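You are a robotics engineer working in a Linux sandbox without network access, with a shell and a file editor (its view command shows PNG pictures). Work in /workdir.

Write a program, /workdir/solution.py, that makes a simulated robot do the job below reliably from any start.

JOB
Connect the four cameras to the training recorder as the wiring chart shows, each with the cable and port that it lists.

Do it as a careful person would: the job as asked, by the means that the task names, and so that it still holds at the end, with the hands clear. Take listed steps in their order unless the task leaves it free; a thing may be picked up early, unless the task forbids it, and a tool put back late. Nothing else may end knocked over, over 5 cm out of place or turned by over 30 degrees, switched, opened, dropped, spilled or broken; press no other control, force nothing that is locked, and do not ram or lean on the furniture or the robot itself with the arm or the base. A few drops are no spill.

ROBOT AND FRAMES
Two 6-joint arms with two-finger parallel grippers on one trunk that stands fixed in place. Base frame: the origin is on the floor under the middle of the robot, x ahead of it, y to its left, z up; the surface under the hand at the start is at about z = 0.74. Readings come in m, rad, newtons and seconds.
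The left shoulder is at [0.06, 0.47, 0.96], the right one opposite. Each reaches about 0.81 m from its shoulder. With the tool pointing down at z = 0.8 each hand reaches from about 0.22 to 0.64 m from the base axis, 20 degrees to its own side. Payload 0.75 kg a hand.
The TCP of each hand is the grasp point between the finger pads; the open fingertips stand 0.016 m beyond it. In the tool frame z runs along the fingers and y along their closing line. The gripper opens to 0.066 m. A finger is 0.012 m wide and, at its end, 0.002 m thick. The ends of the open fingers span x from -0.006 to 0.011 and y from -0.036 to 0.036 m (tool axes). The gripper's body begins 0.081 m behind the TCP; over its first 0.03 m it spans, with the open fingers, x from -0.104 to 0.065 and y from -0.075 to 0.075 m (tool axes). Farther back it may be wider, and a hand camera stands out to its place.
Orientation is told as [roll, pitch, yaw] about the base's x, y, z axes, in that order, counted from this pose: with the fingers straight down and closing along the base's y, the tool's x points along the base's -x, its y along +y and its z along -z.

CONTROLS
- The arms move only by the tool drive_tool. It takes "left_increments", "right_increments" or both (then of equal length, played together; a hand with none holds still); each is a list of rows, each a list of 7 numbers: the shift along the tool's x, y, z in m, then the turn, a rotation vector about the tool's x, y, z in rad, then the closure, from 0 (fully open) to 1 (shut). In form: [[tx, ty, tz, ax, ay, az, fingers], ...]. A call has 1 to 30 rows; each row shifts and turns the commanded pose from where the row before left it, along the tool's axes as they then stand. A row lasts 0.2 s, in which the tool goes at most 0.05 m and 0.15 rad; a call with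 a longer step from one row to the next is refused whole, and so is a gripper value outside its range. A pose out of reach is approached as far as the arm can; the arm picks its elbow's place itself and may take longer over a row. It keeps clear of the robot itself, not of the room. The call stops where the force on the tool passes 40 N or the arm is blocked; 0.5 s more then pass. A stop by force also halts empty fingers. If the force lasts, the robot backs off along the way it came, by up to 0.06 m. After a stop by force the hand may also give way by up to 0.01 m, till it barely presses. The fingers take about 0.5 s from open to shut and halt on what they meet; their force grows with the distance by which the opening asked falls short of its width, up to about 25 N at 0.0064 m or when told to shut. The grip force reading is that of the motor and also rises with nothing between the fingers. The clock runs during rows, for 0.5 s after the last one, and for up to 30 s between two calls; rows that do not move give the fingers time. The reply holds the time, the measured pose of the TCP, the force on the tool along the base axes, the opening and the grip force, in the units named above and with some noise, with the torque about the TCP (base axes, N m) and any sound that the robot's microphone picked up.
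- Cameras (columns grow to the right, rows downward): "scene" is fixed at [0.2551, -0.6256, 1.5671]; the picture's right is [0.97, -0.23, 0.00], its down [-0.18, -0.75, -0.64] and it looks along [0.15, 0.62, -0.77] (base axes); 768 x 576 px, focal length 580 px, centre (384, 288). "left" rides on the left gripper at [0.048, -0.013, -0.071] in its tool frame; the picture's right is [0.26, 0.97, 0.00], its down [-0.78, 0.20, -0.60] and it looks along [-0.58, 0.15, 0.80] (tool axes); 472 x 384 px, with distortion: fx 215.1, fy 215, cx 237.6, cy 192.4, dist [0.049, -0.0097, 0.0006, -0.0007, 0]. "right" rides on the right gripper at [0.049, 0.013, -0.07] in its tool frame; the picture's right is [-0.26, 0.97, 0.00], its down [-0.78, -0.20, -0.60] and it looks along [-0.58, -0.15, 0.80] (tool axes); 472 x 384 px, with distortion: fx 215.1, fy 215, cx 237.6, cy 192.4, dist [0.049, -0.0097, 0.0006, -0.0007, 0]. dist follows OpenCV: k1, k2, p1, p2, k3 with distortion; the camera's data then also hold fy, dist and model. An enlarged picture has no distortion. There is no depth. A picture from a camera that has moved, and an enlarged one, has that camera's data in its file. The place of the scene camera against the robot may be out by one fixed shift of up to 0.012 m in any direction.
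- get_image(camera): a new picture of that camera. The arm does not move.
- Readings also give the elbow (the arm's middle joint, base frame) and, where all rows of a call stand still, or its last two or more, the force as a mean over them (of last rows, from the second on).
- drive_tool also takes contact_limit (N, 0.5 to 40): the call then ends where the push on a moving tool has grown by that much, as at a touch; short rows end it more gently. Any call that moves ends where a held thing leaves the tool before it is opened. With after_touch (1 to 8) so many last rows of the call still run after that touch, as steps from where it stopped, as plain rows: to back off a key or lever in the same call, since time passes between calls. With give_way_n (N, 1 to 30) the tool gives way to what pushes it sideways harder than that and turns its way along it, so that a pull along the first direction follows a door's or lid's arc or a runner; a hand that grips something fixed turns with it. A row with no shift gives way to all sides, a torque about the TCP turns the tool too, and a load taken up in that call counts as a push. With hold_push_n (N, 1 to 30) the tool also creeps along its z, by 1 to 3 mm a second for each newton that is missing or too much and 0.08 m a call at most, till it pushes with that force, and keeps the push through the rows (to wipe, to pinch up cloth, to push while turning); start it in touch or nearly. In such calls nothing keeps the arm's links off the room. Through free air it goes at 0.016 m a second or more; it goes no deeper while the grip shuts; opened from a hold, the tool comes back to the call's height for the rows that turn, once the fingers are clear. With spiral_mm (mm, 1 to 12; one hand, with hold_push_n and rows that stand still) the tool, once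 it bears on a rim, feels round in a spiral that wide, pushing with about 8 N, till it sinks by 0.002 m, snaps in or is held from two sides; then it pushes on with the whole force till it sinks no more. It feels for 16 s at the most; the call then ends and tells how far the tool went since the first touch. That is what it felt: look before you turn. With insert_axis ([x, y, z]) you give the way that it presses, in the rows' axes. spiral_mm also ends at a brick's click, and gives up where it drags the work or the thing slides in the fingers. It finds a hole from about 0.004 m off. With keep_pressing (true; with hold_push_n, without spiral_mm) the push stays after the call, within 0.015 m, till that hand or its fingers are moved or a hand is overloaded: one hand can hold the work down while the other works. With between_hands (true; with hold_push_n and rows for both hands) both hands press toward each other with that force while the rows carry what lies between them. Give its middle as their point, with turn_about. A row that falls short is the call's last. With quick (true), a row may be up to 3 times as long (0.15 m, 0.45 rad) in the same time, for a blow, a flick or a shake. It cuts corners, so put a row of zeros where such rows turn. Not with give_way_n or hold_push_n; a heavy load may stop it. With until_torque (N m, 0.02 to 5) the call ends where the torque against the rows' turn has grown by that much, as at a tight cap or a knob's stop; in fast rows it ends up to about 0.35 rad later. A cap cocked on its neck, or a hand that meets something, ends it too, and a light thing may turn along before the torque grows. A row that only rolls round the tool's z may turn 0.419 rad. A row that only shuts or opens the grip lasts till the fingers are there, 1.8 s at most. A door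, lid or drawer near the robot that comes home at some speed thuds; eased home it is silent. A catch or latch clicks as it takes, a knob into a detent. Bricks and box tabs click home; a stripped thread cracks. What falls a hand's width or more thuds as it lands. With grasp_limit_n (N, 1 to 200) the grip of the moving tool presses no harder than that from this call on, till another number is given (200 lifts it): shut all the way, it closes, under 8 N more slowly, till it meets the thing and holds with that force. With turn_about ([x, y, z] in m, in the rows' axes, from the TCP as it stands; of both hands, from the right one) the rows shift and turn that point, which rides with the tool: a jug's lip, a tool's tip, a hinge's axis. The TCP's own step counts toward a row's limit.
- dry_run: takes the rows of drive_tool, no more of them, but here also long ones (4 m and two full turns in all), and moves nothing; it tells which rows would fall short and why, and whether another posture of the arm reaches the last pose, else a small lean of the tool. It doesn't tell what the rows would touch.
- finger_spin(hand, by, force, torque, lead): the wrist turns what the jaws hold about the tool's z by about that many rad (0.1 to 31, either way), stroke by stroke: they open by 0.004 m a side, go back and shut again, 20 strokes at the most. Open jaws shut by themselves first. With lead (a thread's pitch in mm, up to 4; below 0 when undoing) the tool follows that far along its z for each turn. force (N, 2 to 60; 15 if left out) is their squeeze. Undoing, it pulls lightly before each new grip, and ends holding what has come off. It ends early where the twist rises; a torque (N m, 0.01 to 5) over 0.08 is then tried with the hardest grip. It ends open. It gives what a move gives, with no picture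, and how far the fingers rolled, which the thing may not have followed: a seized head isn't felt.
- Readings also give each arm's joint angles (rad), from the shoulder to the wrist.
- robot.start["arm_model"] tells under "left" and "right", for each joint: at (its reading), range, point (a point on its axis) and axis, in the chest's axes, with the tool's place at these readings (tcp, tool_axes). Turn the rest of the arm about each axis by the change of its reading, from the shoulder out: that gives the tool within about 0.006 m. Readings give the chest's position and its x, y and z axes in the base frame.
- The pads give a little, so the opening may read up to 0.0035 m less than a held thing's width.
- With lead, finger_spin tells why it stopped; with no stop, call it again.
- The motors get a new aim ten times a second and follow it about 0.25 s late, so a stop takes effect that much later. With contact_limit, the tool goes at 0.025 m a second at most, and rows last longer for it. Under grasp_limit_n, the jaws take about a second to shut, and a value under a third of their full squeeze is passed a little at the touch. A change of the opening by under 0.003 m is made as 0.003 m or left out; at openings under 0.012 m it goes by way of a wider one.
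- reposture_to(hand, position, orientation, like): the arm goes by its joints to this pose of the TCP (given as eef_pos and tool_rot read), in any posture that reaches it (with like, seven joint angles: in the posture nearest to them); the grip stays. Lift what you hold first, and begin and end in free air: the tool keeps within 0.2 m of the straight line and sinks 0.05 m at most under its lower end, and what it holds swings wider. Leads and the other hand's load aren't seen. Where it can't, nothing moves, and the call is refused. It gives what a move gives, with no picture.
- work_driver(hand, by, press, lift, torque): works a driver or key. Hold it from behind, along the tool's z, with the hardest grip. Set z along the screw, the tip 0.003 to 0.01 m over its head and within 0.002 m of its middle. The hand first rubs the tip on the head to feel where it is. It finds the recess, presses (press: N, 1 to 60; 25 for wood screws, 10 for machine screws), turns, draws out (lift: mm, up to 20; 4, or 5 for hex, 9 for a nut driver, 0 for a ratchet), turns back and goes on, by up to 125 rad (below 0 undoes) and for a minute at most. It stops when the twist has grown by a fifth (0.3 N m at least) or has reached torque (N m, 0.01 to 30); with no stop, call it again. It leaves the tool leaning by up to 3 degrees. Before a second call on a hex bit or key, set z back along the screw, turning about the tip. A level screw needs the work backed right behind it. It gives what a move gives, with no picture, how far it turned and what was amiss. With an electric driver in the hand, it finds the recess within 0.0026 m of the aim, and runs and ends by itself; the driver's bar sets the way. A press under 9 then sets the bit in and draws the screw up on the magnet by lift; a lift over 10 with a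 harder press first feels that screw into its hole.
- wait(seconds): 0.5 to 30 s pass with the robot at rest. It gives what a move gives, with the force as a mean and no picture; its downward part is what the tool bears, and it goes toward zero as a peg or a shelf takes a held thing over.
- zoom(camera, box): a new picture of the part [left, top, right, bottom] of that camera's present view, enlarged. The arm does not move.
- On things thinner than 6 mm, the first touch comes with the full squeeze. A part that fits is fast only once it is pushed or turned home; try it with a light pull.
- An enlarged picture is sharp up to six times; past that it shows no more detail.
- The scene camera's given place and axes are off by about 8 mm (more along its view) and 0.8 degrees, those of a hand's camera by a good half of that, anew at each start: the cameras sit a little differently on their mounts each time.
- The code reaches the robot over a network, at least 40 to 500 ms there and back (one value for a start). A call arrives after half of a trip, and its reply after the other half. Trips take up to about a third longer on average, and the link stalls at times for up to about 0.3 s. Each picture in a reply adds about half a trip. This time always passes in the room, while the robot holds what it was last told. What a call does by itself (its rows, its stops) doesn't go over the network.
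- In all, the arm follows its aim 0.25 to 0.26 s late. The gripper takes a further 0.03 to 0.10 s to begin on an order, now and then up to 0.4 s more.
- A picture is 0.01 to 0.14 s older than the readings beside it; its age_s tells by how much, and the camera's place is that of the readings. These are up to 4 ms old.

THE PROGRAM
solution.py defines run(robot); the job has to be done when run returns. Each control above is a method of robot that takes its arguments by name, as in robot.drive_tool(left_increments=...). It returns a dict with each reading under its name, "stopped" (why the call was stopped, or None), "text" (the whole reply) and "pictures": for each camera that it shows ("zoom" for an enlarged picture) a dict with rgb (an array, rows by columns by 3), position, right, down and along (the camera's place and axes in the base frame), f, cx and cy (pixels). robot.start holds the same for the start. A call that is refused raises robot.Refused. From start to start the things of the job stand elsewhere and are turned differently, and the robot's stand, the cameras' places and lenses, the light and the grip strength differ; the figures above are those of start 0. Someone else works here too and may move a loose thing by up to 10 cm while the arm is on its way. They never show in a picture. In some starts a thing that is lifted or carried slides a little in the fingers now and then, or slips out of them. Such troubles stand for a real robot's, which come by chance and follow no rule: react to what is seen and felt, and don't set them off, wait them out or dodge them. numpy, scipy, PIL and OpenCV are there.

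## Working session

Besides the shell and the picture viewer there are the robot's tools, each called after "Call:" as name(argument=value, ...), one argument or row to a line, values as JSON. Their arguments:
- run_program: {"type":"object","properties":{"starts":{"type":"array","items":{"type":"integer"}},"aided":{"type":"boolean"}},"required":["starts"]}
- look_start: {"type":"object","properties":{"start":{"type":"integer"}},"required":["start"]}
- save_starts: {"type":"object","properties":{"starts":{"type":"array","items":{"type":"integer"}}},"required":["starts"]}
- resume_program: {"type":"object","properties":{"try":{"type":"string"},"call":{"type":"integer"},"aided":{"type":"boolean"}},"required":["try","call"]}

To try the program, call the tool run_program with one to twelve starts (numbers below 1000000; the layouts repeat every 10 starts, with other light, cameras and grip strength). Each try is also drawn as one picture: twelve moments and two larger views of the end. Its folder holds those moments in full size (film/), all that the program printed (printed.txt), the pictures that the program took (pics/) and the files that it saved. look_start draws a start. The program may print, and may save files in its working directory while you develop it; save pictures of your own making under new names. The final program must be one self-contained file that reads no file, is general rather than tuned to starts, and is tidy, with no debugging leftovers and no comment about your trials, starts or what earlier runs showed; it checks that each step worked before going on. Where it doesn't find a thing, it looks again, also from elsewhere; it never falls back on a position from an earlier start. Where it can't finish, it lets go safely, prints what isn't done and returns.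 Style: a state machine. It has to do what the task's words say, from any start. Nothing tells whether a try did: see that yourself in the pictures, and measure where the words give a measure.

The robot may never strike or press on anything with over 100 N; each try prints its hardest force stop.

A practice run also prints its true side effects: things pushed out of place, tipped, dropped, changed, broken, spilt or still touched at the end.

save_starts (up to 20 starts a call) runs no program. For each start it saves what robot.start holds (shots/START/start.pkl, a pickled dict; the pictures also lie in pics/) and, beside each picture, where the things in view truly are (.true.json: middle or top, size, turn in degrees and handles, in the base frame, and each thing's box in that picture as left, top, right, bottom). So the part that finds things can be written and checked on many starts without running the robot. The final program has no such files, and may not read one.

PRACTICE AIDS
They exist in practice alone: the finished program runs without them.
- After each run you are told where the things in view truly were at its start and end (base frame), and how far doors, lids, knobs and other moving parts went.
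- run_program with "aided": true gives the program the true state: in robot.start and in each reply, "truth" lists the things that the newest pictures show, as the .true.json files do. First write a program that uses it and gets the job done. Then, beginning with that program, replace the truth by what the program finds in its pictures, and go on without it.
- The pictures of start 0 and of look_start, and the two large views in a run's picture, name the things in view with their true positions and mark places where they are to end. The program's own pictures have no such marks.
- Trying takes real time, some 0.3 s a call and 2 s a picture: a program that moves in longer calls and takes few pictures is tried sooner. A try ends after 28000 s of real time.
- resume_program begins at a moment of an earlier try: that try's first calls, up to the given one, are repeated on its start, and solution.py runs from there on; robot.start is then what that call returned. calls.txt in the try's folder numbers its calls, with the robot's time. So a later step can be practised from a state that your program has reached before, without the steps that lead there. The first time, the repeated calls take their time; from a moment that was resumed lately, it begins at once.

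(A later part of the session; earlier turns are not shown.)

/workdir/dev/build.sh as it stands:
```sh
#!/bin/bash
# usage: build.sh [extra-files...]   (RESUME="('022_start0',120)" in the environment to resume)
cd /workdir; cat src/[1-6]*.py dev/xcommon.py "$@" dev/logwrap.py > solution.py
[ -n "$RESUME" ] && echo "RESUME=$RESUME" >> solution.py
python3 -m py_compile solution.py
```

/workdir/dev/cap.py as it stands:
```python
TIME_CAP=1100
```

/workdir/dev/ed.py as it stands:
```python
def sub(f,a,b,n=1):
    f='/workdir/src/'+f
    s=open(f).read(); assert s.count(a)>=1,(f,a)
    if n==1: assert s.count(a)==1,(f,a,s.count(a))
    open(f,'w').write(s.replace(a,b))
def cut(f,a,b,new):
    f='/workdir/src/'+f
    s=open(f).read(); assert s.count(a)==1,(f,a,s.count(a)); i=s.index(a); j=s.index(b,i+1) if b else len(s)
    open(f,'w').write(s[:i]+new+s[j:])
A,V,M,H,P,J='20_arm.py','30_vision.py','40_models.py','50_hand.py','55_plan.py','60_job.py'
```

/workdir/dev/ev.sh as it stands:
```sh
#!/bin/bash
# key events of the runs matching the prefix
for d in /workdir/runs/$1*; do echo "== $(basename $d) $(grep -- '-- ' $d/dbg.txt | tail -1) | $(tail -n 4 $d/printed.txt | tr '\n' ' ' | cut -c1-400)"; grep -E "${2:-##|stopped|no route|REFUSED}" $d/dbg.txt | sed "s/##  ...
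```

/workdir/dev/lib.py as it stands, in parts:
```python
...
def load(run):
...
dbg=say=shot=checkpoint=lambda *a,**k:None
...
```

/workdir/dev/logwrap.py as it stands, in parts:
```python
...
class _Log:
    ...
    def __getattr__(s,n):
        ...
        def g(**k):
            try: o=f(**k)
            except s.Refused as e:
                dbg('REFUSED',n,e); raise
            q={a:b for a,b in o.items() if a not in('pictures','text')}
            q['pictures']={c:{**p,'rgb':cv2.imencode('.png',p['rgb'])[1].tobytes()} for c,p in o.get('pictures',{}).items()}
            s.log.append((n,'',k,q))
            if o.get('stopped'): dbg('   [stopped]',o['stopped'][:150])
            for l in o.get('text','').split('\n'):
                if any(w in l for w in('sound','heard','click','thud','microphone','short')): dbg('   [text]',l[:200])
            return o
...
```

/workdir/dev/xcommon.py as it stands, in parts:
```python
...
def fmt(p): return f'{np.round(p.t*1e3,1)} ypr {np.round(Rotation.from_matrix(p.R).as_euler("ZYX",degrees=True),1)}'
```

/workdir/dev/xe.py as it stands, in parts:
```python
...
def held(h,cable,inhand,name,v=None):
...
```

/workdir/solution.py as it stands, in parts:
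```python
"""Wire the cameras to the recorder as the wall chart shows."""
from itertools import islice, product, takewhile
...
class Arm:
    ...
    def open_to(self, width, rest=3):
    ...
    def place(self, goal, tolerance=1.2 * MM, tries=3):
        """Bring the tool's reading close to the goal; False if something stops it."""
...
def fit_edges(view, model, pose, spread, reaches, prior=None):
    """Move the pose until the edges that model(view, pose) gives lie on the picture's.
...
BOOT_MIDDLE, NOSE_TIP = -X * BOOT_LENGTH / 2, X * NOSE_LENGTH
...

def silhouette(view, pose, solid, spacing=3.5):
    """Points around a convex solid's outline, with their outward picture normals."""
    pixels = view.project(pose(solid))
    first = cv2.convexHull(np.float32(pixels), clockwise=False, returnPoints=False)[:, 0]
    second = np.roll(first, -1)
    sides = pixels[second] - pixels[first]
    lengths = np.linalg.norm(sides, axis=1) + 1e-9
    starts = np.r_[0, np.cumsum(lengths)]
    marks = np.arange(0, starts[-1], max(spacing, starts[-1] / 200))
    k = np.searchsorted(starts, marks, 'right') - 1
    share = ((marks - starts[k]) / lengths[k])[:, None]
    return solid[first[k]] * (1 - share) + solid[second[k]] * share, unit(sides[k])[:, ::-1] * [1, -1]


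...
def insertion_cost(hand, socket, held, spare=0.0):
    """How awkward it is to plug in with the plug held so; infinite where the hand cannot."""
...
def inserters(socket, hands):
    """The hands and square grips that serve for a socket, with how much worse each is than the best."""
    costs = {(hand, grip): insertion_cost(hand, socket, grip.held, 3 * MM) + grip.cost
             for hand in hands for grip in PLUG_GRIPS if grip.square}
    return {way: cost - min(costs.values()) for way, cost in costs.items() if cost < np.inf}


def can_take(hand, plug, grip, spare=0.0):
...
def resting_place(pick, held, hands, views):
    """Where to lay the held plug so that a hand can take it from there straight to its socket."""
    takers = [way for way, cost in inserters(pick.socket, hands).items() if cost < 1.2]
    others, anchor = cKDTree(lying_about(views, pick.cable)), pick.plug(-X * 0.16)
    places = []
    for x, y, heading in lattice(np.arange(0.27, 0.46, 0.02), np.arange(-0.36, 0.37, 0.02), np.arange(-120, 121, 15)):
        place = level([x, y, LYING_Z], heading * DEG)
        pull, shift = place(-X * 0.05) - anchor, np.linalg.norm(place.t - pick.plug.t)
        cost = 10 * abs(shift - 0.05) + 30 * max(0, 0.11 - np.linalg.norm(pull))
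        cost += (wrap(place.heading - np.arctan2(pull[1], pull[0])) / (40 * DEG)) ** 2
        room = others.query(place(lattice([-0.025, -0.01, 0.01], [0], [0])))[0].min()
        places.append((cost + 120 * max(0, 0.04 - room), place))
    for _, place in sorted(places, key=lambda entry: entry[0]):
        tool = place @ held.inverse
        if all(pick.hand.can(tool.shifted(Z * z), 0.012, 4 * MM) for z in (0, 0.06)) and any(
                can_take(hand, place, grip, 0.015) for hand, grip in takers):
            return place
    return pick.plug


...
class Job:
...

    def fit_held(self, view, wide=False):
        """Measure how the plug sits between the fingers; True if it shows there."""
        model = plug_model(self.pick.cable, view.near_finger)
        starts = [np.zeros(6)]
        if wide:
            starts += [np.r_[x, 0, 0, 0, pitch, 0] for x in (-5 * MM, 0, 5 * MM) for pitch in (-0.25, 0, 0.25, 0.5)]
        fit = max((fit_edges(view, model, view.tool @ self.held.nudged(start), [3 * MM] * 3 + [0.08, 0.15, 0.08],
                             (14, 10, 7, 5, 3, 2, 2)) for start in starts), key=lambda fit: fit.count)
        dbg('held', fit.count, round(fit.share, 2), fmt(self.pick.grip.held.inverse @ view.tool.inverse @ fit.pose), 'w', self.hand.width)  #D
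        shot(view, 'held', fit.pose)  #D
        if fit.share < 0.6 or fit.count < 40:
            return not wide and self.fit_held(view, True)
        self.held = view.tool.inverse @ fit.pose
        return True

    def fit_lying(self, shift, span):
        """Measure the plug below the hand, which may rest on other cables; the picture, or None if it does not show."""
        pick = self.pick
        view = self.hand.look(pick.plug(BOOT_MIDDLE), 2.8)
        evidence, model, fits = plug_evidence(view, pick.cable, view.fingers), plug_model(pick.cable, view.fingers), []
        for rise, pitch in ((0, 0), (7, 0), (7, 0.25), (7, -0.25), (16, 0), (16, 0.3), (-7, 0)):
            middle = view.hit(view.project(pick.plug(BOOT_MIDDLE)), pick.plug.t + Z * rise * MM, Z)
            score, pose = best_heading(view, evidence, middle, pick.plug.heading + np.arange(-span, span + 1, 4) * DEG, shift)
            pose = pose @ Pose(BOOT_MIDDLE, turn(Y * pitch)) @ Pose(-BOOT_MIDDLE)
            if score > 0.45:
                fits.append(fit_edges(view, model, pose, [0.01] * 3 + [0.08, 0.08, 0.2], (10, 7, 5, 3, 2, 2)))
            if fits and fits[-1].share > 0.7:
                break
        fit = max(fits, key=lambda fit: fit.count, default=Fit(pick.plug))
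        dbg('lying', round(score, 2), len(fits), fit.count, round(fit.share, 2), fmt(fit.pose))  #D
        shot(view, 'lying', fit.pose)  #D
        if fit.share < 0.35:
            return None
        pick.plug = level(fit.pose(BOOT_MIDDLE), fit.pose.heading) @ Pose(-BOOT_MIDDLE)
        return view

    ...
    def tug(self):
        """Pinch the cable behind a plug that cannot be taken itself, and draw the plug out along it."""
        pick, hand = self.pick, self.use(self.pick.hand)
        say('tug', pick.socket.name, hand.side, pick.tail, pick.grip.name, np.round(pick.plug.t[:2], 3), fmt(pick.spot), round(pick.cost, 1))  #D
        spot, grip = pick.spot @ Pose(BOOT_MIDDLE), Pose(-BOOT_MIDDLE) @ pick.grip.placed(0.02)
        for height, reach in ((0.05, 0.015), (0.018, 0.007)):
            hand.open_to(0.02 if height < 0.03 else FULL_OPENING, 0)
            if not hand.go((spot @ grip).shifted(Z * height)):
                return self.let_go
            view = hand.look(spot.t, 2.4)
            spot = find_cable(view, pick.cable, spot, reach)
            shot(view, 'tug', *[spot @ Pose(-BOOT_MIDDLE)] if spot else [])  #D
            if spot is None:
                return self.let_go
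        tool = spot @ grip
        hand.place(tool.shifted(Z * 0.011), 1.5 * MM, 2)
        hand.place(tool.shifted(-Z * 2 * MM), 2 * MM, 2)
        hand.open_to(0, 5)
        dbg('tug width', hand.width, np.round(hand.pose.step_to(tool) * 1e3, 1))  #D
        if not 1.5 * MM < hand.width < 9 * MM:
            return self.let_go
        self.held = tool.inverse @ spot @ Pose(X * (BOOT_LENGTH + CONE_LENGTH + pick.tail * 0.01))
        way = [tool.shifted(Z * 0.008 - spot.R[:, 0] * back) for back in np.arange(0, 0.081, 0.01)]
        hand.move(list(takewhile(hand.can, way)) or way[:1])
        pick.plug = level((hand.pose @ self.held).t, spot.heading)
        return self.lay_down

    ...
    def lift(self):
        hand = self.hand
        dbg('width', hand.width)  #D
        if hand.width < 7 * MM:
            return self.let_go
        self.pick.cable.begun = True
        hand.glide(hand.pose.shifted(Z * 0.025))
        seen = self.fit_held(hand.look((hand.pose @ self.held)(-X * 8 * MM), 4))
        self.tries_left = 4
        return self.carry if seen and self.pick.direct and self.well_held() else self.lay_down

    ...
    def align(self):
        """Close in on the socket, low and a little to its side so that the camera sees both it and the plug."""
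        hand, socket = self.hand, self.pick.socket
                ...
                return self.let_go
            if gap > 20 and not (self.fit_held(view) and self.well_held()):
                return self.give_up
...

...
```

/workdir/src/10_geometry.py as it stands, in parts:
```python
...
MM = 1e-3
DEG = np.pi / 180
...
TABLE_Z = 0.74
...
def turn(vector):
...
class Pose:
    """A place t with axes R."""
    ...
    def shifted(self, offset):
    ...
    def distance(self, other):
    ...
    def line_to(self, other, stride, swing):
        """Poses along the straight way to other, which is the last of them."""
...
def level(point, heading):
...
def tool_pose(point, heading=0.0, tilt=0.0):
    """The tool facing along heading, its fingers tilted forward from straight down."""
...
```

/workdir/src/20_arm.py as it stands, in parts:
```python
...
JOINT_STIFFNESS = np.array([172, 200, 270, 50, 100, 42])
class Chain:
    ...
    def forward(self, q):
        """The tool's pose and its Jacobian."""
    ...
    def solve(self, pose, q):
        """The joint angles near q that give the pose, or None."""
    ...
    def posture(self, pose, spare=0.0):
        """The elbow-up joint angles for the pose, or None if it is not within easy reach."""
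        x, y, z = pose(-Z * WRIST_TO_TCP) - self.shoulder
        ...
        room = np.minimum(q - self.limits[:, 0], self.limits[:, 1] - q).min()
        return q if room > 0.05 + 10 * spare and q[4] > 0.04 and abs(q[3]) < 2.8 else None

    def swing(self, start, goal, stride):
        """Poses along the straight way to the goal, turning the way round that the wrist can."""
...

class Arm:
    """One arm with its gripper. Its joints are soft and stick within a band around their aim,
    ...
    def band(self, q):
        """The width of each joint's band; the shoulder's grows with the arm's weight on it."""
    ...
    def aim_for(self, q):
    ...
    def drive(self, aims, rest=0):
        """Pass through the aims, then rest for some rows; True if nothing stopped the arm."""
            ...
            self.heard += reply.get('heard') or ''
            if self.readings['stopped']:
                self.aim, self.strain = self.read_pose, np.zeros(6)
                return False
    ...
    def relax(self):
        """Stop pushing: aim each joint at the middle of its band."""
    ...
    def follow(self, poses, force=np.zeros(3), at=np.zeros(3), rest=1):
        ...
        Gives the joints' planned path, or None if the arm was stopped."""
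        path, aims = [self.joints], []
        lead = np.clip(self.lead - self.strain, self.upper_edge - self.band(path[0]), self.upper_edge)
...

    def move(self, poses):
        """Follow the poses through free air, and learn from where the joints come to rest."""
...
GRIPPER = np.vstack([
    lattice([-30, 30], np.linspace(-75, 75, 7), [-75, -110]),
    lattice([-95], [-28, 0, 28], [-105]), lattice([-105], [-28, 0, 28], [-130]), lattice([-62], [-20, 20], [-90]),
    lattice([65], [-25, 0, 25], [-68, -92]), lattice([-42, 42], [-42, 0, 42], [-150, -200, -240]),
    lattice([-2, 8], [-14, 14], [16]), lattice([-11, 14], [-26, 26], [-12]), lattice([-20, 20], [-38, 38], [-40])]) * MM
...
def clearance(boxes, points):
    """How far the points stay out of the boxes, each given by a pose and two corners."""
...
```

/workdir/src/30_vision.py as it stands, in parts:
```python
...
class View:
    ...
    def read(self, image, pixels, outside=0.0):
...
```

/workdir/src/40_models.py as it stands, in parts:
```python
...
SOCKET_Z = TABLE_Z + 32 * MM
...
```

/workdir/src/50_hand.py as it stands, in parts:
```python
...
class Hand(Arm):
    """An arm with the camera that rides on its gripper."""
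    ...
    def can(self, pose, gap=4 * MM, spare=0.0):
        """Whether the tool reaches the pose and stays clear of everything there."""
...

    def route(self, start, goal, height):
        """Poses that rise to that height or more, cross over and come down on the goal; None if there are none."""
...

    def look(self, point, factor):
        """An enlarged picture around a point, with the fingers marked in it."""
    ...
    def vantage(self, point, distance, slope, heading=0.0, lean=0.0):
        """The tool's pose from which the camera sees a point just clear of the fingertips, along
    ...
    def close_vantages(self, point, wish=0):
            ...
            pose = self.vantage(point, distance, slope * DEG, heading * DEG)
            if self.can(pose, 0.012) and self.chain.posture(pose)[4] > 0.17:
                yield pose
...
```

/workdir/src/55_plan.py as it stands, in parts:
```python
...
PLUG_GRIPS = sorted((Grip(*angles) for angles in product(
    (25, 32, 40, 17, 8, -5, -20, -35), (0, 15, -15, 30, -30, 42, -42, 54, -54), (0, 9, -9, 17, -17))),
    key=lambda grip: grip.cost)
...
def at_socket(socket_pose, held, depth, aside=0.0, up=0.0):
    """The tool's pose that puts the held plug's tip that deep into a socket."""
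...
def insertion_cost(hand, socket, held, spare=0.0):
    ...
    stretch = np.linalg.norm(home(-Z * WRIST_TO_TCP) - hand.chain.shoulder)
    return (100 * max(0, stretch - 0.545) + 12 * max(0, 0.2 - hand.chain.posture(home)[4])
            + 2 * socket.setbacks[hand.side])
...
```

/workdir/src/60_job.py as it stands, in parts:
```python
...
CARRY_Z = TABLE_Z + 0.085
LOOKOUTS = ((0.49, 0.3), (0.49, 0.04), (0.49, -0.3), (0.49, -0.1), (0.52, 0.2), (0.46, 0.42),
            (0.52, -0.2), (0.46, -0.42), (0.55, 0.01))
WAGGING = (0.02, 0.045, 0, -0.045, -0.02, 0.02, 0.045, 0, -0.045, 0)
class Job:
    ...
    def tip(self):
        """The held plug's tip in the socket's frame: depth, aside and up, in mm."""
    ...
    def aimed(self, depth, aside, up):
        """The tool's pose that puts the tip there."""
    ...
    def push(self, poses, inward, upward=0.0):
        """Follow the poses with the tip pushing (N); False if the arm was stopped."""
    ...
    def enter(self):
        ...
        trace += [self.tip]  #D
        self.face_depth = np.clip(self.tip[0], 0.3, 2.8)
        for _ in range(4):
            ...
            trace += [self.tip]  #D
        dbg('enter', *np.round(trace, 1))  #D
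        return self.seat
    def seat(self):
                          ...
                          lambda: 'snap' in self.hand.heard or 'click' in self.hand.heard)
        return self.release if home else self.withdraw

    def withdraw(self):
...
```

```bash
cd /workdir && python3 - <<'E'
exec(open('/workdir/dev/ed.py').read())
sub(A,'''"""The elbow-up joint angles for the pose, or None if it is not within easy reach."""''','''"""The elbow-up joint angles for the pose, or None if it is out of easy reach or needs the wrist nearly straight."""''')
sub(A,"q[4] > 0.04 and abs(q[3]) < 2.8 else None","q[4] > 0.08 and abs(q[3]) < 1.6 + 0.8 * q[4] else None")
cut(A,"    def swing(","class Arm:",'''    def track(self, q, poses):
        """The joint angles from q on through the poses, or None."""
        path = [q]
        for pose in poses:
            path.append(self.solve(pose, path[-1]))
            if path[-1] is None:
                return None
        return np.array(path)

    def swing(self, start, goal):
        """The tool's poses while all joints turn evenly from start to goal."""
        poses = [self.forward(q)[0] for q in np.linspace(start, goal, 7)]
        length, angle = 6 * np.max([a.distance(b) for a, b in zip(poses, poses[1:])], 0)
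        count = int(max(length / 0.04, angle / 0.13, np.abs(goal - start).max() / 0.15)) + 1
        return [self.forward(q)[0] for q in np.linspace(start, goal, count + 1)[1:]]


''')
sub(A,"            if self.readings['stopped']:\n","            if reply['stopped'] or 'out of reach' in reply['text'] or self.aim.distance(self.read_pose)[0] > 0.06:\n")
cut(A,"        path, aims = [self.joints], []","    def move(",'''        path, aims = self.chain.track(self.joints, poses), []
        if path is None:
            return None
        lead = np.clip(self.lead - self.strain, self.upper_edge - self.band(path[0]), self.upper_edge)
        tool, J = self.chain.forward(path[0])
        self.strain = J.T @ np.r_[force, np.cross(tool.R @ at, force)] / JOINT_STIFFNESS
        for step, q in zip(np.diff(path, axis=0), path[1:]):
            before, lead = lead, np.where(np.abs(step) > 2e-4, self.upper_edge - (step < 0) * self.band(q), lead)
            if not aims and np.abs(lead - before).max() > 0.02:
                aims.append(self.aim_for(path[0] + lead))
            aims.append(self.aim_for(q + lead))
        return path if self.drive(aims, rest) else None

''')
cut(H,"    def route(","    def look(",'''    def route(self, q, goal, height):
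        """Poses that rise to that height or more, swing over and come down on the goal; None if there are none."""
        start = self.chain.forward(q)[0]
        lowest = max(height, min(start.t[2], goal.t[2]))
        floor = min(lowest, max(height, TABLE_Z + 0.1)) - 0.012
        for z in lowest + np.arange(0, 0.3, 0.025):
            up, over = (pose.shifted(Z * max(0, z - pose.t[2])) for pose in (start, goal))
            rise = start.line_to(up, 0.02, 0.1) if up.t[2] > start.t[2] else []
            fall = over.line_to(goal, 0.02, 0.1) if over.t[2] > goal.t[2] else []
            first, last = self.chain.track(q, rise), self.chain.posture(over, -5 * MM)
            if first is None or last is None or rise and not self.can(up, -1, -5 * MM):
                continue
            way = self.chain.swing(first[-1], last)
            gap = min(0.02, *(clearance(self.obstacles, pose(GRIPPER)) - 2 * MM for pose in (up, over)))
            if all(pose.t[2] > floor and clearance(self.obstacles, pose(GRIPPER)) > gap for pose in way):
                return rise + way + fall
        return None

    def go(self, goal, height=0.0):
        """Travel to the goal, by way of an easy pose if need be; True if the tool got there."""
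        if not self.can(goal, 0, -5 * MM):
            dbg('no route: bad goal', fmt(goal))  #D
            return False
        way = self.route(self.joints, goal, height)
        for y, z in ((0.2, 0.86), (0.3, 0.92), (0.15, 1.0)):
            if way is None:
                via = tool_pose([0.35, y * self.sign, z])
                legs = self.route(self.joints, via, height), self.route(self.chain.posture(via), goal, height)
                way = legs[0] + legs[1] if all(legs) else None
        if way is None: dbg('no route', fmt(self.pose), fmt(goal))  #D
        return way is not None and self.move(way) and self.pose.distance(goal)[0] < 0.02

''')
sub(H,"self.chain.posture(pose)[4] > 0.17","self.chain.posture(pose)[4] > 0.25")
cut(J,"        self.face_depth = np.clip(","        dbg('enter'",'''        self.face_depth = np.clip(self.tip[0], -1.5, 2.8)
        for goal in (-0.3, -0.3, -1.3, 1.2):
            depth, aside, up = self.tip
            if depth > self.face_depth + (1.8 if up < 2.5 else 4):
                break
            self.push([self.aimed(self.face_depth + 1.2 * share, aside * (1 - share), up + (goal - up) * share)
                       @ Pose(R=turn(Z * wag)) for share, wag in zip(np.linspace(0.1, 1, 10), WAGGING)],
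                      2.5, np.clip(goal - up, -0.5, 0.5))
            trace += [self.tip]  #D
''')
sub(J,'''        return self.release if home else self.withdraw
''','''        if home:
            depth, aside, up = self.tip
            self.push([self.aimed(depth + step, aside, up) for step in (1, 2)], 8)
            dbg('pressed', np.round(self.tip, 1))  #D
            self.hand.relax()
        return self.release if home else self.withdraw
''')
E
cat > dev/t2.py <<'E'
exec(open('/workdir/dev/lib.py').read())
start,log=load('029_start0'); rd=dict(start)
class Rb: pass
rb=Rb(); rb.start=start
H=[Hand(rb,s,rd) for s in('left','right')]
def show(n,h,p):
    q=h.chain.posture(p); print(n,h.side[0],None if q is None else q[3:].round(2).tolist(),end=' | ')
h=H[0]
show('park',h,tool_pose([0.27,0.4,1.08]))
for y,z in((0, 0.995), (0, 0.95), (0, 1.05), (0.1, 1.0), (-0.1, 1.0), (0, 0.9), (0, 1.12)): show(f'chart{y},{z}',h,h.vantage(np.array([0.7,y,z]),0.48,88*DEG))
print()
for x,y in LOOKOUTS+((0.53,0.36),(0.55,0.4)):
    h=H[int(y<0)]; show(f'{x},{y}',h,h.vantage(np.array([x,y,.782]),0.34,57*DEG))
print()
h=H[1]
for x in(0.46,0.52):
  for y in(-0.41,-0.37,-0.33,-0.25,-0.19):
    print(x,y,end=' ')
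    for g in PLUG_GRIPS:
        if g.square and 0<g.tilt<40:
            q=[h.chain.posture(at_socket(level([x,y,SOCKET_Z],0),g.held,d)) for d in(-0.04,0.0135)]
            print(g.tilt,[None if a is None else a[3:5].round(2).tolist() for a in q],end=' ')
    print()
E
python3 dev/t2.py | cut -c1-420
```

```text
park l [-0.0, 1.65, 0.32] | chart0,0.995 l [-1.36, 1.38, 1.93] | chart0,0.95 l [-1.39, 1.35, 2.05] | chart0,1.05 l [-1.34, 1.41, 1.77] | chart0.1,1.0 l [-1.41, 1.33, 2.06] | chart-0.1,1.0 l [-1.32, 1.47, 1.63] | chart0,0.9 l [-1.42, 1.33, 2.17] | chart0,1.12 l [-1.31, 1.47, 1.56] | 
0.49,0.3 l [-0.97, 0.82, 1.68] | 0.49,0.04 l [-0.86, 1.11, 1.75] | 0.49,-0.3 r [-0.96, 0.82, 1.67] | 0.49,-0.1 r [-0.9, 1.04, 1.8] | 0.52,0.2 l [-0.98, 0.86, 1.76] | 0.46,0.42 l None | 0.52,-0.2 r [-0.97, 0.87, 1.76] | 0.46,-0.42 r None | 0.55,0.01 l [-0.84, 1.09, 1.6] | 0.53,0.36 l [-0.92, 0.55, 1.33] | 0.55,0.4 l [-0.74, 0.38, 0.97] | 
0.46 -0.41 25 [[-1.46, 0.1], [-0.67, 0.13]] 32 [None, None] 17 [[-0.27, 0.24], [-0.16, 0.33]] 8 [[-0.06, 0.46], [-0.04, 0.56]] 
0.46 -0.37 25 [[-1.26, 0.17], [-0.78, 0.19]] 32 [None, None] 17 [[-0.37, 0.28], [-0.24, 0.36]] 8 [[-0.09, 0.49], [-0.07, 0.58]] 
0.46 -0.33 25 [[-1.11, 0.24], [-0.79, 0.26]] 32 [[-1.83, 0.3], [-1.59, 0.24]] 17 [[-0.42, 0.33], [-0.3, 0.4]] 8 [[-0.12, 0.52], [-0.09, 0.61]] 
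0.46 -0.25 25 [[-0.88, 0.37], [-0.71, 0.39]] 32 [[-1.35, 0.39], [-1.19, 0.36]] 17 [[-0.43, 0.45], [-0.34, 0.52]] 8 [[-0.14, 0.61], [-0.11, 0.7]] 
0.46 -0.19 25 [[-0.75, 0.49], [-0.64, 0.51]] 32 [[-1.1, 0.48], [-0.99, 0.47]] 17 [[-0.4, 0.56], [-0.33, 0.62]] 8 [[-0.15, 0.7], [-0.12, 0.79]] 
0.52 -0.41 25 [[-0.61, 0.14], [-0.31, 0.23]] 32 [None, [-1.38, 0.09]] 17 [[-0.15, 0.34], [-0.1, 0.44]] 8 [[-0.04, 0.57], [-0.03, 0.68]] 
0.52 -0.37 25 [[-0.73, 0.2], [-0.44, 0.27]] 32 [None, [-1.26, 0.16]] 17 [[-0.23, 0.37], [-0.16, 0.47]] 8 [[-0.07, 0.59], [-0.05, 0.7]] 
0.52 -0.33 25 [[-0.75, 0.26], [-0.5, 0.32]] 32 [[-1.55, 0.24], [-1.14, 0.23]] 17 [[-0.28, 0.41], [-0.21, 0.51]] 8 [[-0.08, 0.62], [-0.07, 0.73]] 
0.52 -0.25 25 [[-0.69, 0.4], [-0.53, 0.45]] 32 [[-1.17, 0.36], [-0.95, 0.37]] 17 [[-0.33, 0.53], [-0.25, 0.61]] 8 [[-0.11, 0.71], [-0.09, 0.82]] 
0.52 -0.19 25 [[-0.62, 0.51], [-0.51, 0.56]] 32 [[-0.98, 0.47], [-0.83, 0.48]] 17 [[-0.33, 0.63], [-0.26, 0.71]] 8 [[-0.12, 0.8], [-0.1, 0.91]] 
```

```bash
cd /workdir && python3 - <<'E'
exec(open('/workdir/dev/ed.py').read())
sub(J,"(0.46, 0.42)","(0.53, 0.37)"); sub(J,"(0.46, -0.42)","(0.53, -0.37)")
sub(P,"12 * max(0, 0.2 - hand.chain.posture(home)[4])","12 * max(0, 0.25 - hand.chain.posture(before)[4])")
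E
sed -i "s/for w in('sound','heard','click','thud','microphone','short')/for w in('sound','heard','click','thud','microphone','short','reach')/" dev/logwrap.py
echo "TIME_CAP=900" > dev/cap.py && dev/build.sh dev/cap.py
```

```text
(no output)
```

Call:
run_program(
  starts=[0,15],
)

```text
start 0: the program ran to its end; ended at 933 s after 618 calls; force stops 1, the hardest at 40 N; side effects: none; picture: runs/030_start0/film.png
truly, at the start (base frame, m): red network cable middle [0.344, 0.314, 0.743]; red plug middle [0.255, 0.158, 0.745], turned 163.0 degrees; red plug middle [0.3, 0.13, 0.745], turned 163.0 degrees; green network cable middle [0.372, -0.231, 0.743]; green plug middle [0.349, -0.048, 0.745], turned -2.0 degrees; green plug middle [0.397, -0.049, 0.745], turned -2.0 degrees; orange network cable middle [0.412, 0.3, 0.745]; orange plug middle [0.391, 0.109, 0.745], turned 179.0 degrees; orange plug middle [0.431, 0.128, 0.745], turned 174.0 degrees; purple network cable middle [0.288, -0.235, 0.743]; purple plug middle [0.254, -0.055, 0.745], turned 4.0 degrees; purple plug middle [0.302, -0.051, 0.745], turned 4.0 degrees
truly, at the end (base frame, m): red network cable middle [0.313, 0.132, 0.753]; red plug middle [0.456, -0.058, 0.772], turned -91.0 degrees; red plug middle [0.457, 0.329, 0.772], turned -88.0 degrees; green network cable middle [0.289, 0.102, 0.751]; green plug middle [0.457, 0.196, 0.772], turned -92.0 degrees; green plug middle [0.456, 0.013, 0.772], turned -88.0 degrees; orange network cable middle [0.302, -0.116, 0.754]; orange plug middle [0.456, -0.274, 0.772], turned -92.0 degrees; orange plug middle [0.457, -0.094, 0.772], turned -91.0 degrees; purple network cable middle [0.29, -0.064, 0.751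]; purple plug middle [0.457, -0.022, 0.772], turned -90.0 degrees; purple plug middle [0.298, 0.132, 0.746], turned -1.0 degrees
Not done: the purple cable's camera is not connected.

start 15: the program ran to its end; ended at 815 s after 468 calls; force stops 0; side effects: none; picture: runs/030_start15/film.png
truly, at the start (base frame, m): red network cable middle [0.364, 0.34, 0.743]; red plug middle [0.297, 0.169, 0.745], turned 166.0 degrees; red plug middle [0.344, 0.157, 0.745], turned 166.0 degrees; green network cable middle [0.455, -0.222, 0.743]; green plug middle [0.439, -0.039, 0.745], turned -3.0 degrees; green plug middle [0.487, -0.041, 0.745], turned -3.0 degrees; orange network cable middle [0.447, 0.273, 0.743]; orange plug middle [0.401, 0.094, 0.745], turned 173.0 degrees; orange plug middle [0.448, 0.088, 0.745], turned 173.0 degrees; purple network cable middle [0.325, -0.27, 0.743]; purple plug middle [0.35, -0.088, 0.745], turned -16.0 degrees; purple plug middle [0.397, -0.101, 0.745], turned -16.0 degrees
truly, at the end (base frame, m): red network cable middle [0.354, 0.186, 0.754]; red plug middle [0.507, -0.008, 0.772], turned -90.0 degrees; red plug middle [0.507, 0.38, 0.772], turned -89.0 degrees; green network cable middle [0.446, 0.092, 0.765]; green plug middle [0.507, 0.065, 0.772], turned -92.0 degrees; orange network cable middle [0.427, -0.044, 0.76]; orange plug middle [0.507, -0.044, 0.772], turned -90.0 degrees; orange plug middle [0.507, -0.225, 0.772], turned -91.0 degrees; purple network cable middle [0.353, -0.166, 0.753]; purple plug middle [0.507, 0.028, 0.772], turned -90.0 degrees; purple plug middle [0.507, -0.36, 0.772], turned -91.0 degrees
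```

```bash
cd /workdir; dev/ev.sh 030 "##|stopped|no route|REFUSED|reach|shows|measure_sockets|inspect" 110 | head -120
```

```text
== 030_start0 [616] -- finish t 928 cpu 37 | Not done: the purple cable's camera is not connected. 
[27] -- measure_sockets t 45 cpu 4
[65] pick green port right (32, 0, 0) direct [0.391 -0.042] 88 -33.6
[93] home green port [13.6 0.6 0.2] face 0.6
[100] pick green camera left (25, -15, 0) direct [0.331 0.057] 76 -60.0
[127] home green camera [13.9 0. -0.6] face 0.2
[133] pick orange camera left (25, 15, 0) relay0 [0.383 0.096] -88 -31.9
[145] lay down [350. -120. 745.5] ypr [-90. 0. 0.]
[147] let go
[156] pick orange camera right (25, 0, 0) direct [0.351 -0.121] -88 -67.8
[186] home orange camera [13.7 0. 1. ] face 0.6
[192] pick orange port right (25, 42, 0) direct [0.449 -0.117] -68 -71.4
[203] lay down [390. -140. 745.5] ypr [-90. 0. 0.]
[205] let go
[211] pick orange port right (32, 42, 0) direct [0.449 -0.141] -72 -66.6
[223] lay down [390. -160. 745.5] ypr [-90. 0. 0.]
[225] let go
[233] pick orange port right (25, 30, 0) direct [0.447 -0.16 ] -60 -67.9
[244] lay down [390. -180. 745.5] ypr [-75. 0. 0.]
[246] let go
[254] pick orange port right (25, 15, 0) direct [0.442 -0.159] -60 -64.6
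[280] home orange port [14.6 0.2 -0.4] face 1.0
[287] pick red camera left (25, 0, 0) direct [0.286 0.114] -108 -22.6
[299] lay down [330. 80. 745.5] ypr [-90. 0. 0.]
[301] let go
[309] pick red camera left (25, 0, 0) direct [0.329 0.081] -92 -54.7
[336] home red camera [13. 0.2 -0.2] face -0.0
[342] pick red port left (32, 0, 0) relay0 [0.229 0.131] -116 -45.5
[353] lay down [310. -120. 745.5] ypr [-90. 0. 0.]
[355] let go
[364] pick red port right (25, 0, 0) direct [0.313 -0.119] -84 -59.4
[391] home red port [13.7 -0.2 -0.3] face 1.5
[397] pick purple port right (25, 15, 0) direct [0.245 -0.052] 88 -15.3
[407] [stopped] stopped in row 1 (right hand): force on tool passed its limit at 40 N (readings are from after
[407] let go
[415] tug purple port right 3 (8, 0, 0) [0.263 -0.047] [268.9 -98.5 745.5] ypr [96. 0. 0.] -15.7
[423] lay down [290. -80. 745.5] ypr [90. 0. 0.]
[425] let go
[433] pick purple port right (25, 0, 0) direct [0.259 -0.092] 84 -24.8
[460] home purple port [15.8 0. -0.9] face 2.4
[466] pick purple camera right (25, 0, 0) direct [0.304 -0.037] 120 -55.6
[477] lay down [330. 80. 745.5] ypr [105. 0. 0.]
[479] let go
[487] pick purple camera right (25, 0, 0) direct [0.363 0.073] 80 -60.4
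[498] lay down [330. 120. 745.5] ypr [90. 0. 0.]
[500] let go
[508] pick purple camera right (25, 0, 0) direct [0.328 0.113] 88 -56.3
[521] lay down [290. 120. 745.5] ypr [105. 0. 0.]
[523] let go
[531] pick purple camera right (25, 0, 0) direct [0.295 0.115] 96 -52.9
[543] lay down [330. 120. 745.5] ypr [75. 0. 0.]
[545] let go
[553] pick purple camera right (25, 0, 0) direct [0.324 0.115] 80 -47.9
[566] lay down [290. 140. 745.5] ypr [90. 0. 0.]
[568] let go
[576] pick purple camera right (25, 0, 0) direct [0.285 0.132] 92 -47.7
[587] lay down [350. 120. 745.5] ypr [60. 0. 0.]
[589] let go
[597] pick purple camera right (25, 0, 0) direct [0.343 0.114] 64 -49.9
[610] lay down [290. 140. 745.5] ypr [90. 0. 0.]
[612] let go
== 030_start15 [466] -- finish t 810 cpu 25 | 
[23] -- measure_sockets t 44 cpu 3
[75] pick green port right (25, -15, 0) relay0 [0.484 -0.037] 84 -40.9
[88] lay down [310. 100. 745.5] ypr [90. 0. 0.]
[90] let go
[99] pick green port left (25, -30, 0) direct [0.432 0.053] 68 -64.3
[129] home green port [14.1 -0.3 -0.2] face 0.5
[135] pick green camera left (25, 15, 0) direct [0.282 0.133] 124 -54.4
[166] home green camera [15.8 0.3 -0.9] face 2.0
[172] pick orange port left (25, 0, 0) relay0 [0.443 0.078] -96 -37.2
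[183] lay down [290. -100. 745.5] ypr [-90. 0. 0.]
[185] let go
[194] pick orange camera right (25, 15, 0) direct [0.29 -0.084] -112 -59.3
[222] home orange camera [14.3 0.2 0.3] face 0.8
[229] pick orange port left (25, 0, 0) relay0 [0.356 0.023] -72 -60.5
[241] lay down [290. -100. 745.5] ypr [-90. 0. 0.]
[243] let go
[252] pick orange port right (32, 15, 0) direct [0.256 -0.141] -112 -51.6
[280] home orange port [14.5 0.3 0.4] face 1.5
[286] pick purple camera right (25, 0, 0) direct [0.37 -0.07] 80 -31.5
[316] home purple camera [15.2 -0.3 -0.9] face 1.2
[322] pick purple port right (25, 0, 0) relay0 [0.349 -0.135] 56 -59.1
[334] lay down [270. 80. 745.5] ypr [90. 0. 0.]
[336] let go
[345] pick purple port left (25, 0, 0) direct [0.271 0.083] 88 -52.9
[373] home purple port [13.9 -0.1 0.2] face 0.5
[379] pick red camera left (25, 0, 0) direct [0.336 0.145] -104 -27.7
[408] home red camera [13.7 -0.1 0.2] face 0.3
[414] pick red port left (40, 0, 0) direct [0.322 0.256] -76 -56.0
[445] home red port [13.8 0.1 0.1] face 0.3
[447] -- inspect t 771 cpu 25
[450] shows red camera 0.94
[453] shows green camera 0.81
[456] shows purple port 0.69
[456] shows green port 0.65
[460] shows orange port 0.74
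[460] shows red port 0.78
[463] shows orange camera 0.7
[466] shows purple camera 0.92
```

View /workdir/runs/030_start15/film.png

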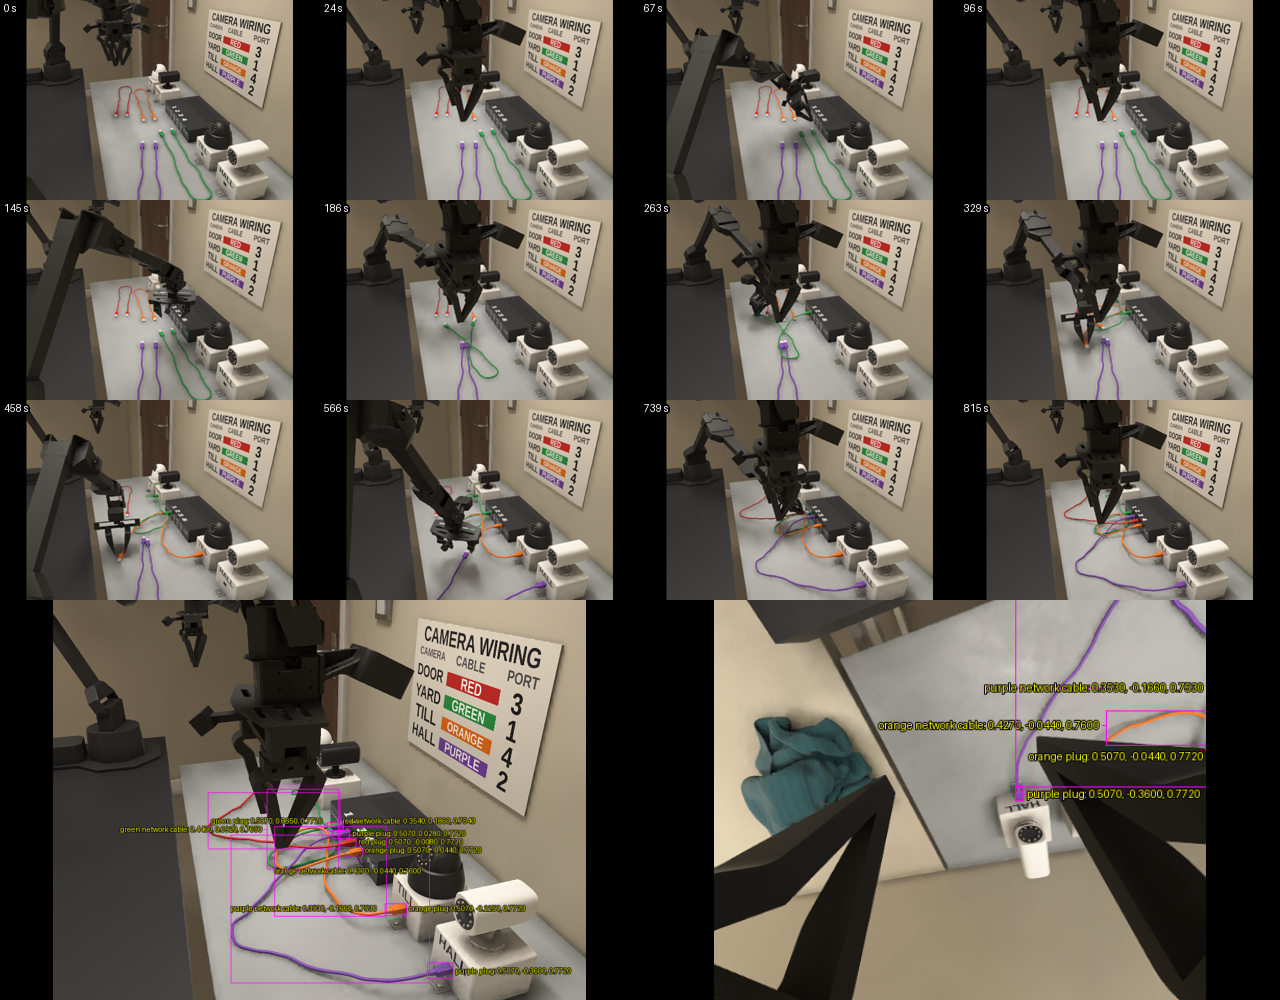

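```bash
cd /workdir && cp solution.py dev/solution_030.py; awk -F'[][]' '$2>=192 && $2<=266 || $2>=287 && $2<=299 || $2>=397 && $2<=407 || $2>=466 && $2<=545' runs/030_start0/dbg.txt | grep -E "held|lying|down \[|opening|pick|width" | sed "s/## //; s/  */ /g; s/the //g; s/ cable's//; s/recorder //; s/'//g" | cut -c1-120 | head -80; ls runs/030_start0/v | grep held | tr '\n' ' '
```

```text
[192] pick orange port right (25, 42, 0) direct [ 0.449 -0.117] -68 -71.4
[196] lying 0.92 1 157 1.0 [ 451.3 -113.8 745. ] ypr [-70. -0.1 -0.8]
[196] opening 0.049326846596063234 0 0.0
[198] lying 0.91 1 198 1.0 [ 451.7 -113.9 745.4] ypr [-69.9 0. -0.3]
[200] down [ 0.2 0.6 0.3 -2.3 -4.1 -2. ]
[201] width 0.0249
[203] held 24 0.1 [-0.4 -0.4 -0.3] ypr [-1.9 1.2 5.9] w 0.0246
[203] held 43 0.27 [-2.4 0.6 -0.5] ypr [ 5.9 28.4 8. ] w 0.0246
[211] pick orange port right (32, 42, 0) direct [ 0.449 -0.141] -72 -66.6
[215] lying 0.91 1 154 1.0 [ 452.1 -137.5 745.2] ypr [-72.1 0.1 -0.9]
[215] opening 0.049326846596063234 0 0.0
[217] lying 0.89 1 198 1.0 [ 452.1 -137.3 745.5] ypr [-71.9 0.2 -0.3]
[220] down [-2.6 -1.3 -0.5 4.3 -2.4 7.5]
[221] width 0.0198
[223] held 35 0.2 [-1.1 0.4 0.9] ypr [-3.5 8.7 -2. ] w 0.0135
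[223] held 43 0.2 [ 0.3 -1.2 -0.1] ypr [0.7 8.8 0.9] w 0.0135
[233] pick orange port right (25, 30, 0) direct [ 0.447 -0.16 ] -60 -67.9
[237] lying 0.96 1 134 0.99 [ 450.1 -155.5 744.9] ypr [-60.9 0.5 -0.9]
[237] opening 0.03376610514844888 0 0.0
[239] lying 0.96 1 172 1.0 [ 450.4 -155.3 745.5] ypr [-60.9 0.7 -0.7]
[241] down [ 0.5 -0.7 -0.3 -3.7 1.8 -0.5]
[242] width 0.0195
[244] held 61 0.42 [ 2.3 1. -0.3] ypr [ 2. 4.2 -5.7] w 0.0135
[244] held 118 0.91 [ 2.4 -1.4 -5.2] ypr [-4.1 15.9 -4.5] w 0.0135
[254] pick orange port right (25, 15, 0) direct [ 0.442 -0.159] -60 -64.6
[258] lying 0.95 1 143 0.99 [ 446.5 -155.3 744.8] ypr [-60.2 -0.3 -1.3]
[258] opening 0.03376610514844888 0 0.0
[260] lying 0.94 1 183 1.0 [ 446.5 -155.2 745.2] ypr [-60.3 -0. -0.9]
[262] down [-0.6 0.3 0.6 1.8 -1.5 2.9]
[263] width 0.0144
[265] held 97 0.5 [ 4.8 -0.8 0. ] ypr [-1.2 -4.3 -0.2] w 0.0132
[265] held 171 0.94 [ 5.2 -0.7 0.4] ypr [-2.1 -0.9 -0.6] w 0.0132
[287] pick red camera left (25, 0, 0) direct [0.286 0.114] -108 -22.6
[291] lying 0.72 3 95 0.7 [289.4 118.1 745.6] ypr [-108.7 -0.2 -0.2]
[291] opening 0.01985 -0.003 0.034285713
[293] lying 0.75 1 139 0.79 [290. 118.4 746.1] ypr [-108.7 0.2 -0.5]
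[296] down [-0.3 -0.7 0.1 3. 3.9 -0.8]
[297] width 0.0129
[299] held 105 0.57 [-3.6 -0.1 0.1] ypr [-0.3 0.6 -0.5] w 0.0129
[299] held 105 0.57 [-3.6 -0.1 0.1] ypr [-0.3 0.6 -0.5] w 0.0129
[397] pick purple port right (25, 15, 0) direct [ 0.245 -0.052] 88 -15.3
[401] lying 0.8 1 127 0.96 [247.3 -47.7 742.9] ypr [89. 0.6 -0.9]
[401] opening 0.023018067022990876 0.006 0.18330444
[403] lying 0.83 1 147 0.92 [246.7 -47.3 743.5] ypr [89.1 1. -0.4]
[406] down [ 7.4 3.3 6.2 -12.8 16.9 9.8]
[407] width 0.0015
[466] pick purple camera right (25, 0, 0) direct [ 0.304 -0.037] 120 -55.6
[470] lying 0.83 1 132 0.99 [307.3 -30.3 743. ] ypr [118.4 0.2 0.1]
[470] opening 0.025849999999999998 0 0.0
[472] lying 0.92 1 176 0.99 [306.8 -30.6 743.9] ypr [118.4 0.8 0.2]
[474] down [-0.7 -0.8 -1. 6.8 -0.2 -5.5]
[475] width 0.0129
[477] held 172 0.96 [-0.6 0. 0.8] ypr [ 0.2 1.5 -0.6] w 0.0129
[487] pick purple camera right (25, 0, 0) direct [0.363 0.073] 80 -60.4
[491] lying 0.85 1 112 0.98 [366.6 78.4 744.5] ypr [78.1 13.9 -0.7]
[491] opening 0.025849999999999998 0 0.0
[493] lying 0.85 1 149 0.97 [366. 78.6 744.8] ypr [78.1 14.1 -0.3]
[495] down [-0.1 -1.3 0.1 3.8 1.9 4.9]
[496] width 0.0129
[498] held 91 0.6 [-0.4 -0.2 -2.6] ypr [-0.2 14.1 -0.4] w 0.0129
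[508] pick purple camera right (25, 0, 0) direct [0.328 0.113] 88 -56.3
[512] lying 0.86 1 121 0.99 [333.2 119.2 742.2] ypr [84.9 9.4 -0.9]
[512] opening 0.025849999999999998 0 0.0
[514] lying 0.87 1 151 0.97 [332.7 119.1 743.3] ypr [84.9 9.8 -0.4]
[518] down [ 2. -0.3 0.5 4. 7.5 1.4]
[519] width 0.0129
[521] held 125 0.75 [-2.5 -0.1 -3.3] ypr [-0.1 10.4 -0.6] w 0.0129
[531] pick purple camera right (25, 0, 0) direct [0.295 0.115] 96 -52.9
[535] lying 0.85 1 124 1.0 [300.5 122.3 741.7] ypr [93.2 7.6 -0.9]
[535] opening 0.025849999999999998 0 0.0
[537] lying 0.89 1 161 0.97 [299.7 122. 742.6] ypr [93.2 8. -0.5]
[540] down [-0.3 -0. 0.2 -1. 7.2 -3. ]
[541] width 0.0129
[543] held 138 0.83 [-0.6 -0.1 -1.5] ypr [ 0.1 8.4 -0.5] w 0.0129
0076_held.jpg 0079_held.jpg 0111_held.jpg 0114_held.jpg 0145_held.jpg 0168_held.jpg 0171_held.jpg 0203_held.jpg 0223_held.jpg 0244_held.jpg 0265_held.jpg 0268_held.jpg 0299_held.jpg 0320_held.jpg 0323_held.jpg 0353_held.jpg 0375_held.jpg 0378_held.jpg 0445_held.jpg 0448_held.jpg 0477_held.jpg 0498_held.jpg 0521_held.jpg 0543_held.jpg 0566_held.jpg 0587_held.jpg 0610_held.jpg 
```

```bash
cd /workdir && ls -l --time-style=full-iso runs/030_start*/{solution.py,dbg.txt} | cut -c30-; nproc; python3 - <<'E'
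exec(open('/workdir/dev/ed.py').read())
sub(P,'''    costs = {(hand, grip): insertion_cost(hand, socket, grip.held, 3 * MM) + grip.cost
             for hand in hands for grip in PLUG_GRIPS if grip.square}''','''    costs = {(hand, grip): grip.cost + np.mean([insertion_cost(hand, socket, grip.held @ pitched(slip), 2 * MM)
                                                for slip in (-3 * DEG, 3 * DEG)])
             for hand in hands for grip in PLUG_GRIPS if grip.square}''')
sub(M,'''def silhouette(''','''def pitched(angle):
    """A plug's turn about the middle of its boot, nose down."""
    return Pose(BOOT_MIDDLE, turn(Y * angle)) @ Pose(-BOOT_MIDDLE)


def silhouette(''')
sub(J,"            pose = pose @ Pose(BOOT_MIDDLE, turn(Y * pitch)) @ Pose(-BOOT_MIDDLE)\n","")
sub(J,"fit_edges(view, model, pose, [0.01] * 3","fit_edges(view, model, pose @ pitched(pitch), [0.01] * 3")
sub(J,'''        pick.plug = level(fit.pose(BOOT_MIDDLE), fit.pose.heading) @ Pose(-BOOT_MIDDLE)
        return view''','''        flat = level(fit.pose(BOOT_MIDDLE), fit.pose.heading) @ Pose(-BOOT_MIDDLE)
        pick.plug = flat @ pitched(np.clip(-fit.pose.R[2, 0], -0.3, 0.3))
        if not can_take(self.hand, pick.plug, pick.grip):
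            pick.plug = flat
        return view''')
sub(J,"    def fit_held(self, view, wide=False):","    def fit_held(self, view, least_share, wide=False):")
sub(J,'''        if fit.share < 0.6 or fit.count < 40:
            return not wide and self.fit_held(view, True)
''','''        if fit.share < 0.7 and not wide:
            return self.fit_held(view, least_share, True)
        if fit.share < least_share or fit.count < 40:
            return False
''')
sub(J,"(-X * 8 * MM), 4))","(-X * 8 * MM), 4), 0.45)")
sub(J,"self.fit_held(view) and","self.fit_held(view, 0.6) and")
sub(P,"        cost = 10 * abs(shift - 0.05) + 30 * max(0, 0.11 - np.linalg.norm(pull))\n","        cost = 10 * abs(shift - 0.05) + 30 * max(0, 0.11 - np.linalg.norm(pull))\n        cost += 6 * np.linalg.norm(place.t - pick.socket.pose.t)\n")
sub(J,'''        hand.open_to(0, 5)
        self.held = Pose(grip.held.t, grip.held.R) @ Pose(X * back)''','''        if hand.pose.distance(pick.plug @ tool)[0] > 5 * MM:
            return self.let_go
        hand.open_to(0, 5)
        self.held = grip.held @ Pose(X * back)''')
E
echo "TIME_CAP=1300" > dev/cap.py && dev/build.sh dev/cap.py
```

```text
8 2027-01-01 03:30:06.435302108 +0000 runs/030_start0/dbg.txt
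5 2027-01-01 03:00:14.737381861 +0000 runs/030_start0/solution.py
0 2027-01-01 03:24:41.609909641 +0000 runs/030_start15/dbg.txt
5 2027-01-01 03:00:11.482981105 +0000 runs/030_start15/solution.py
2
```

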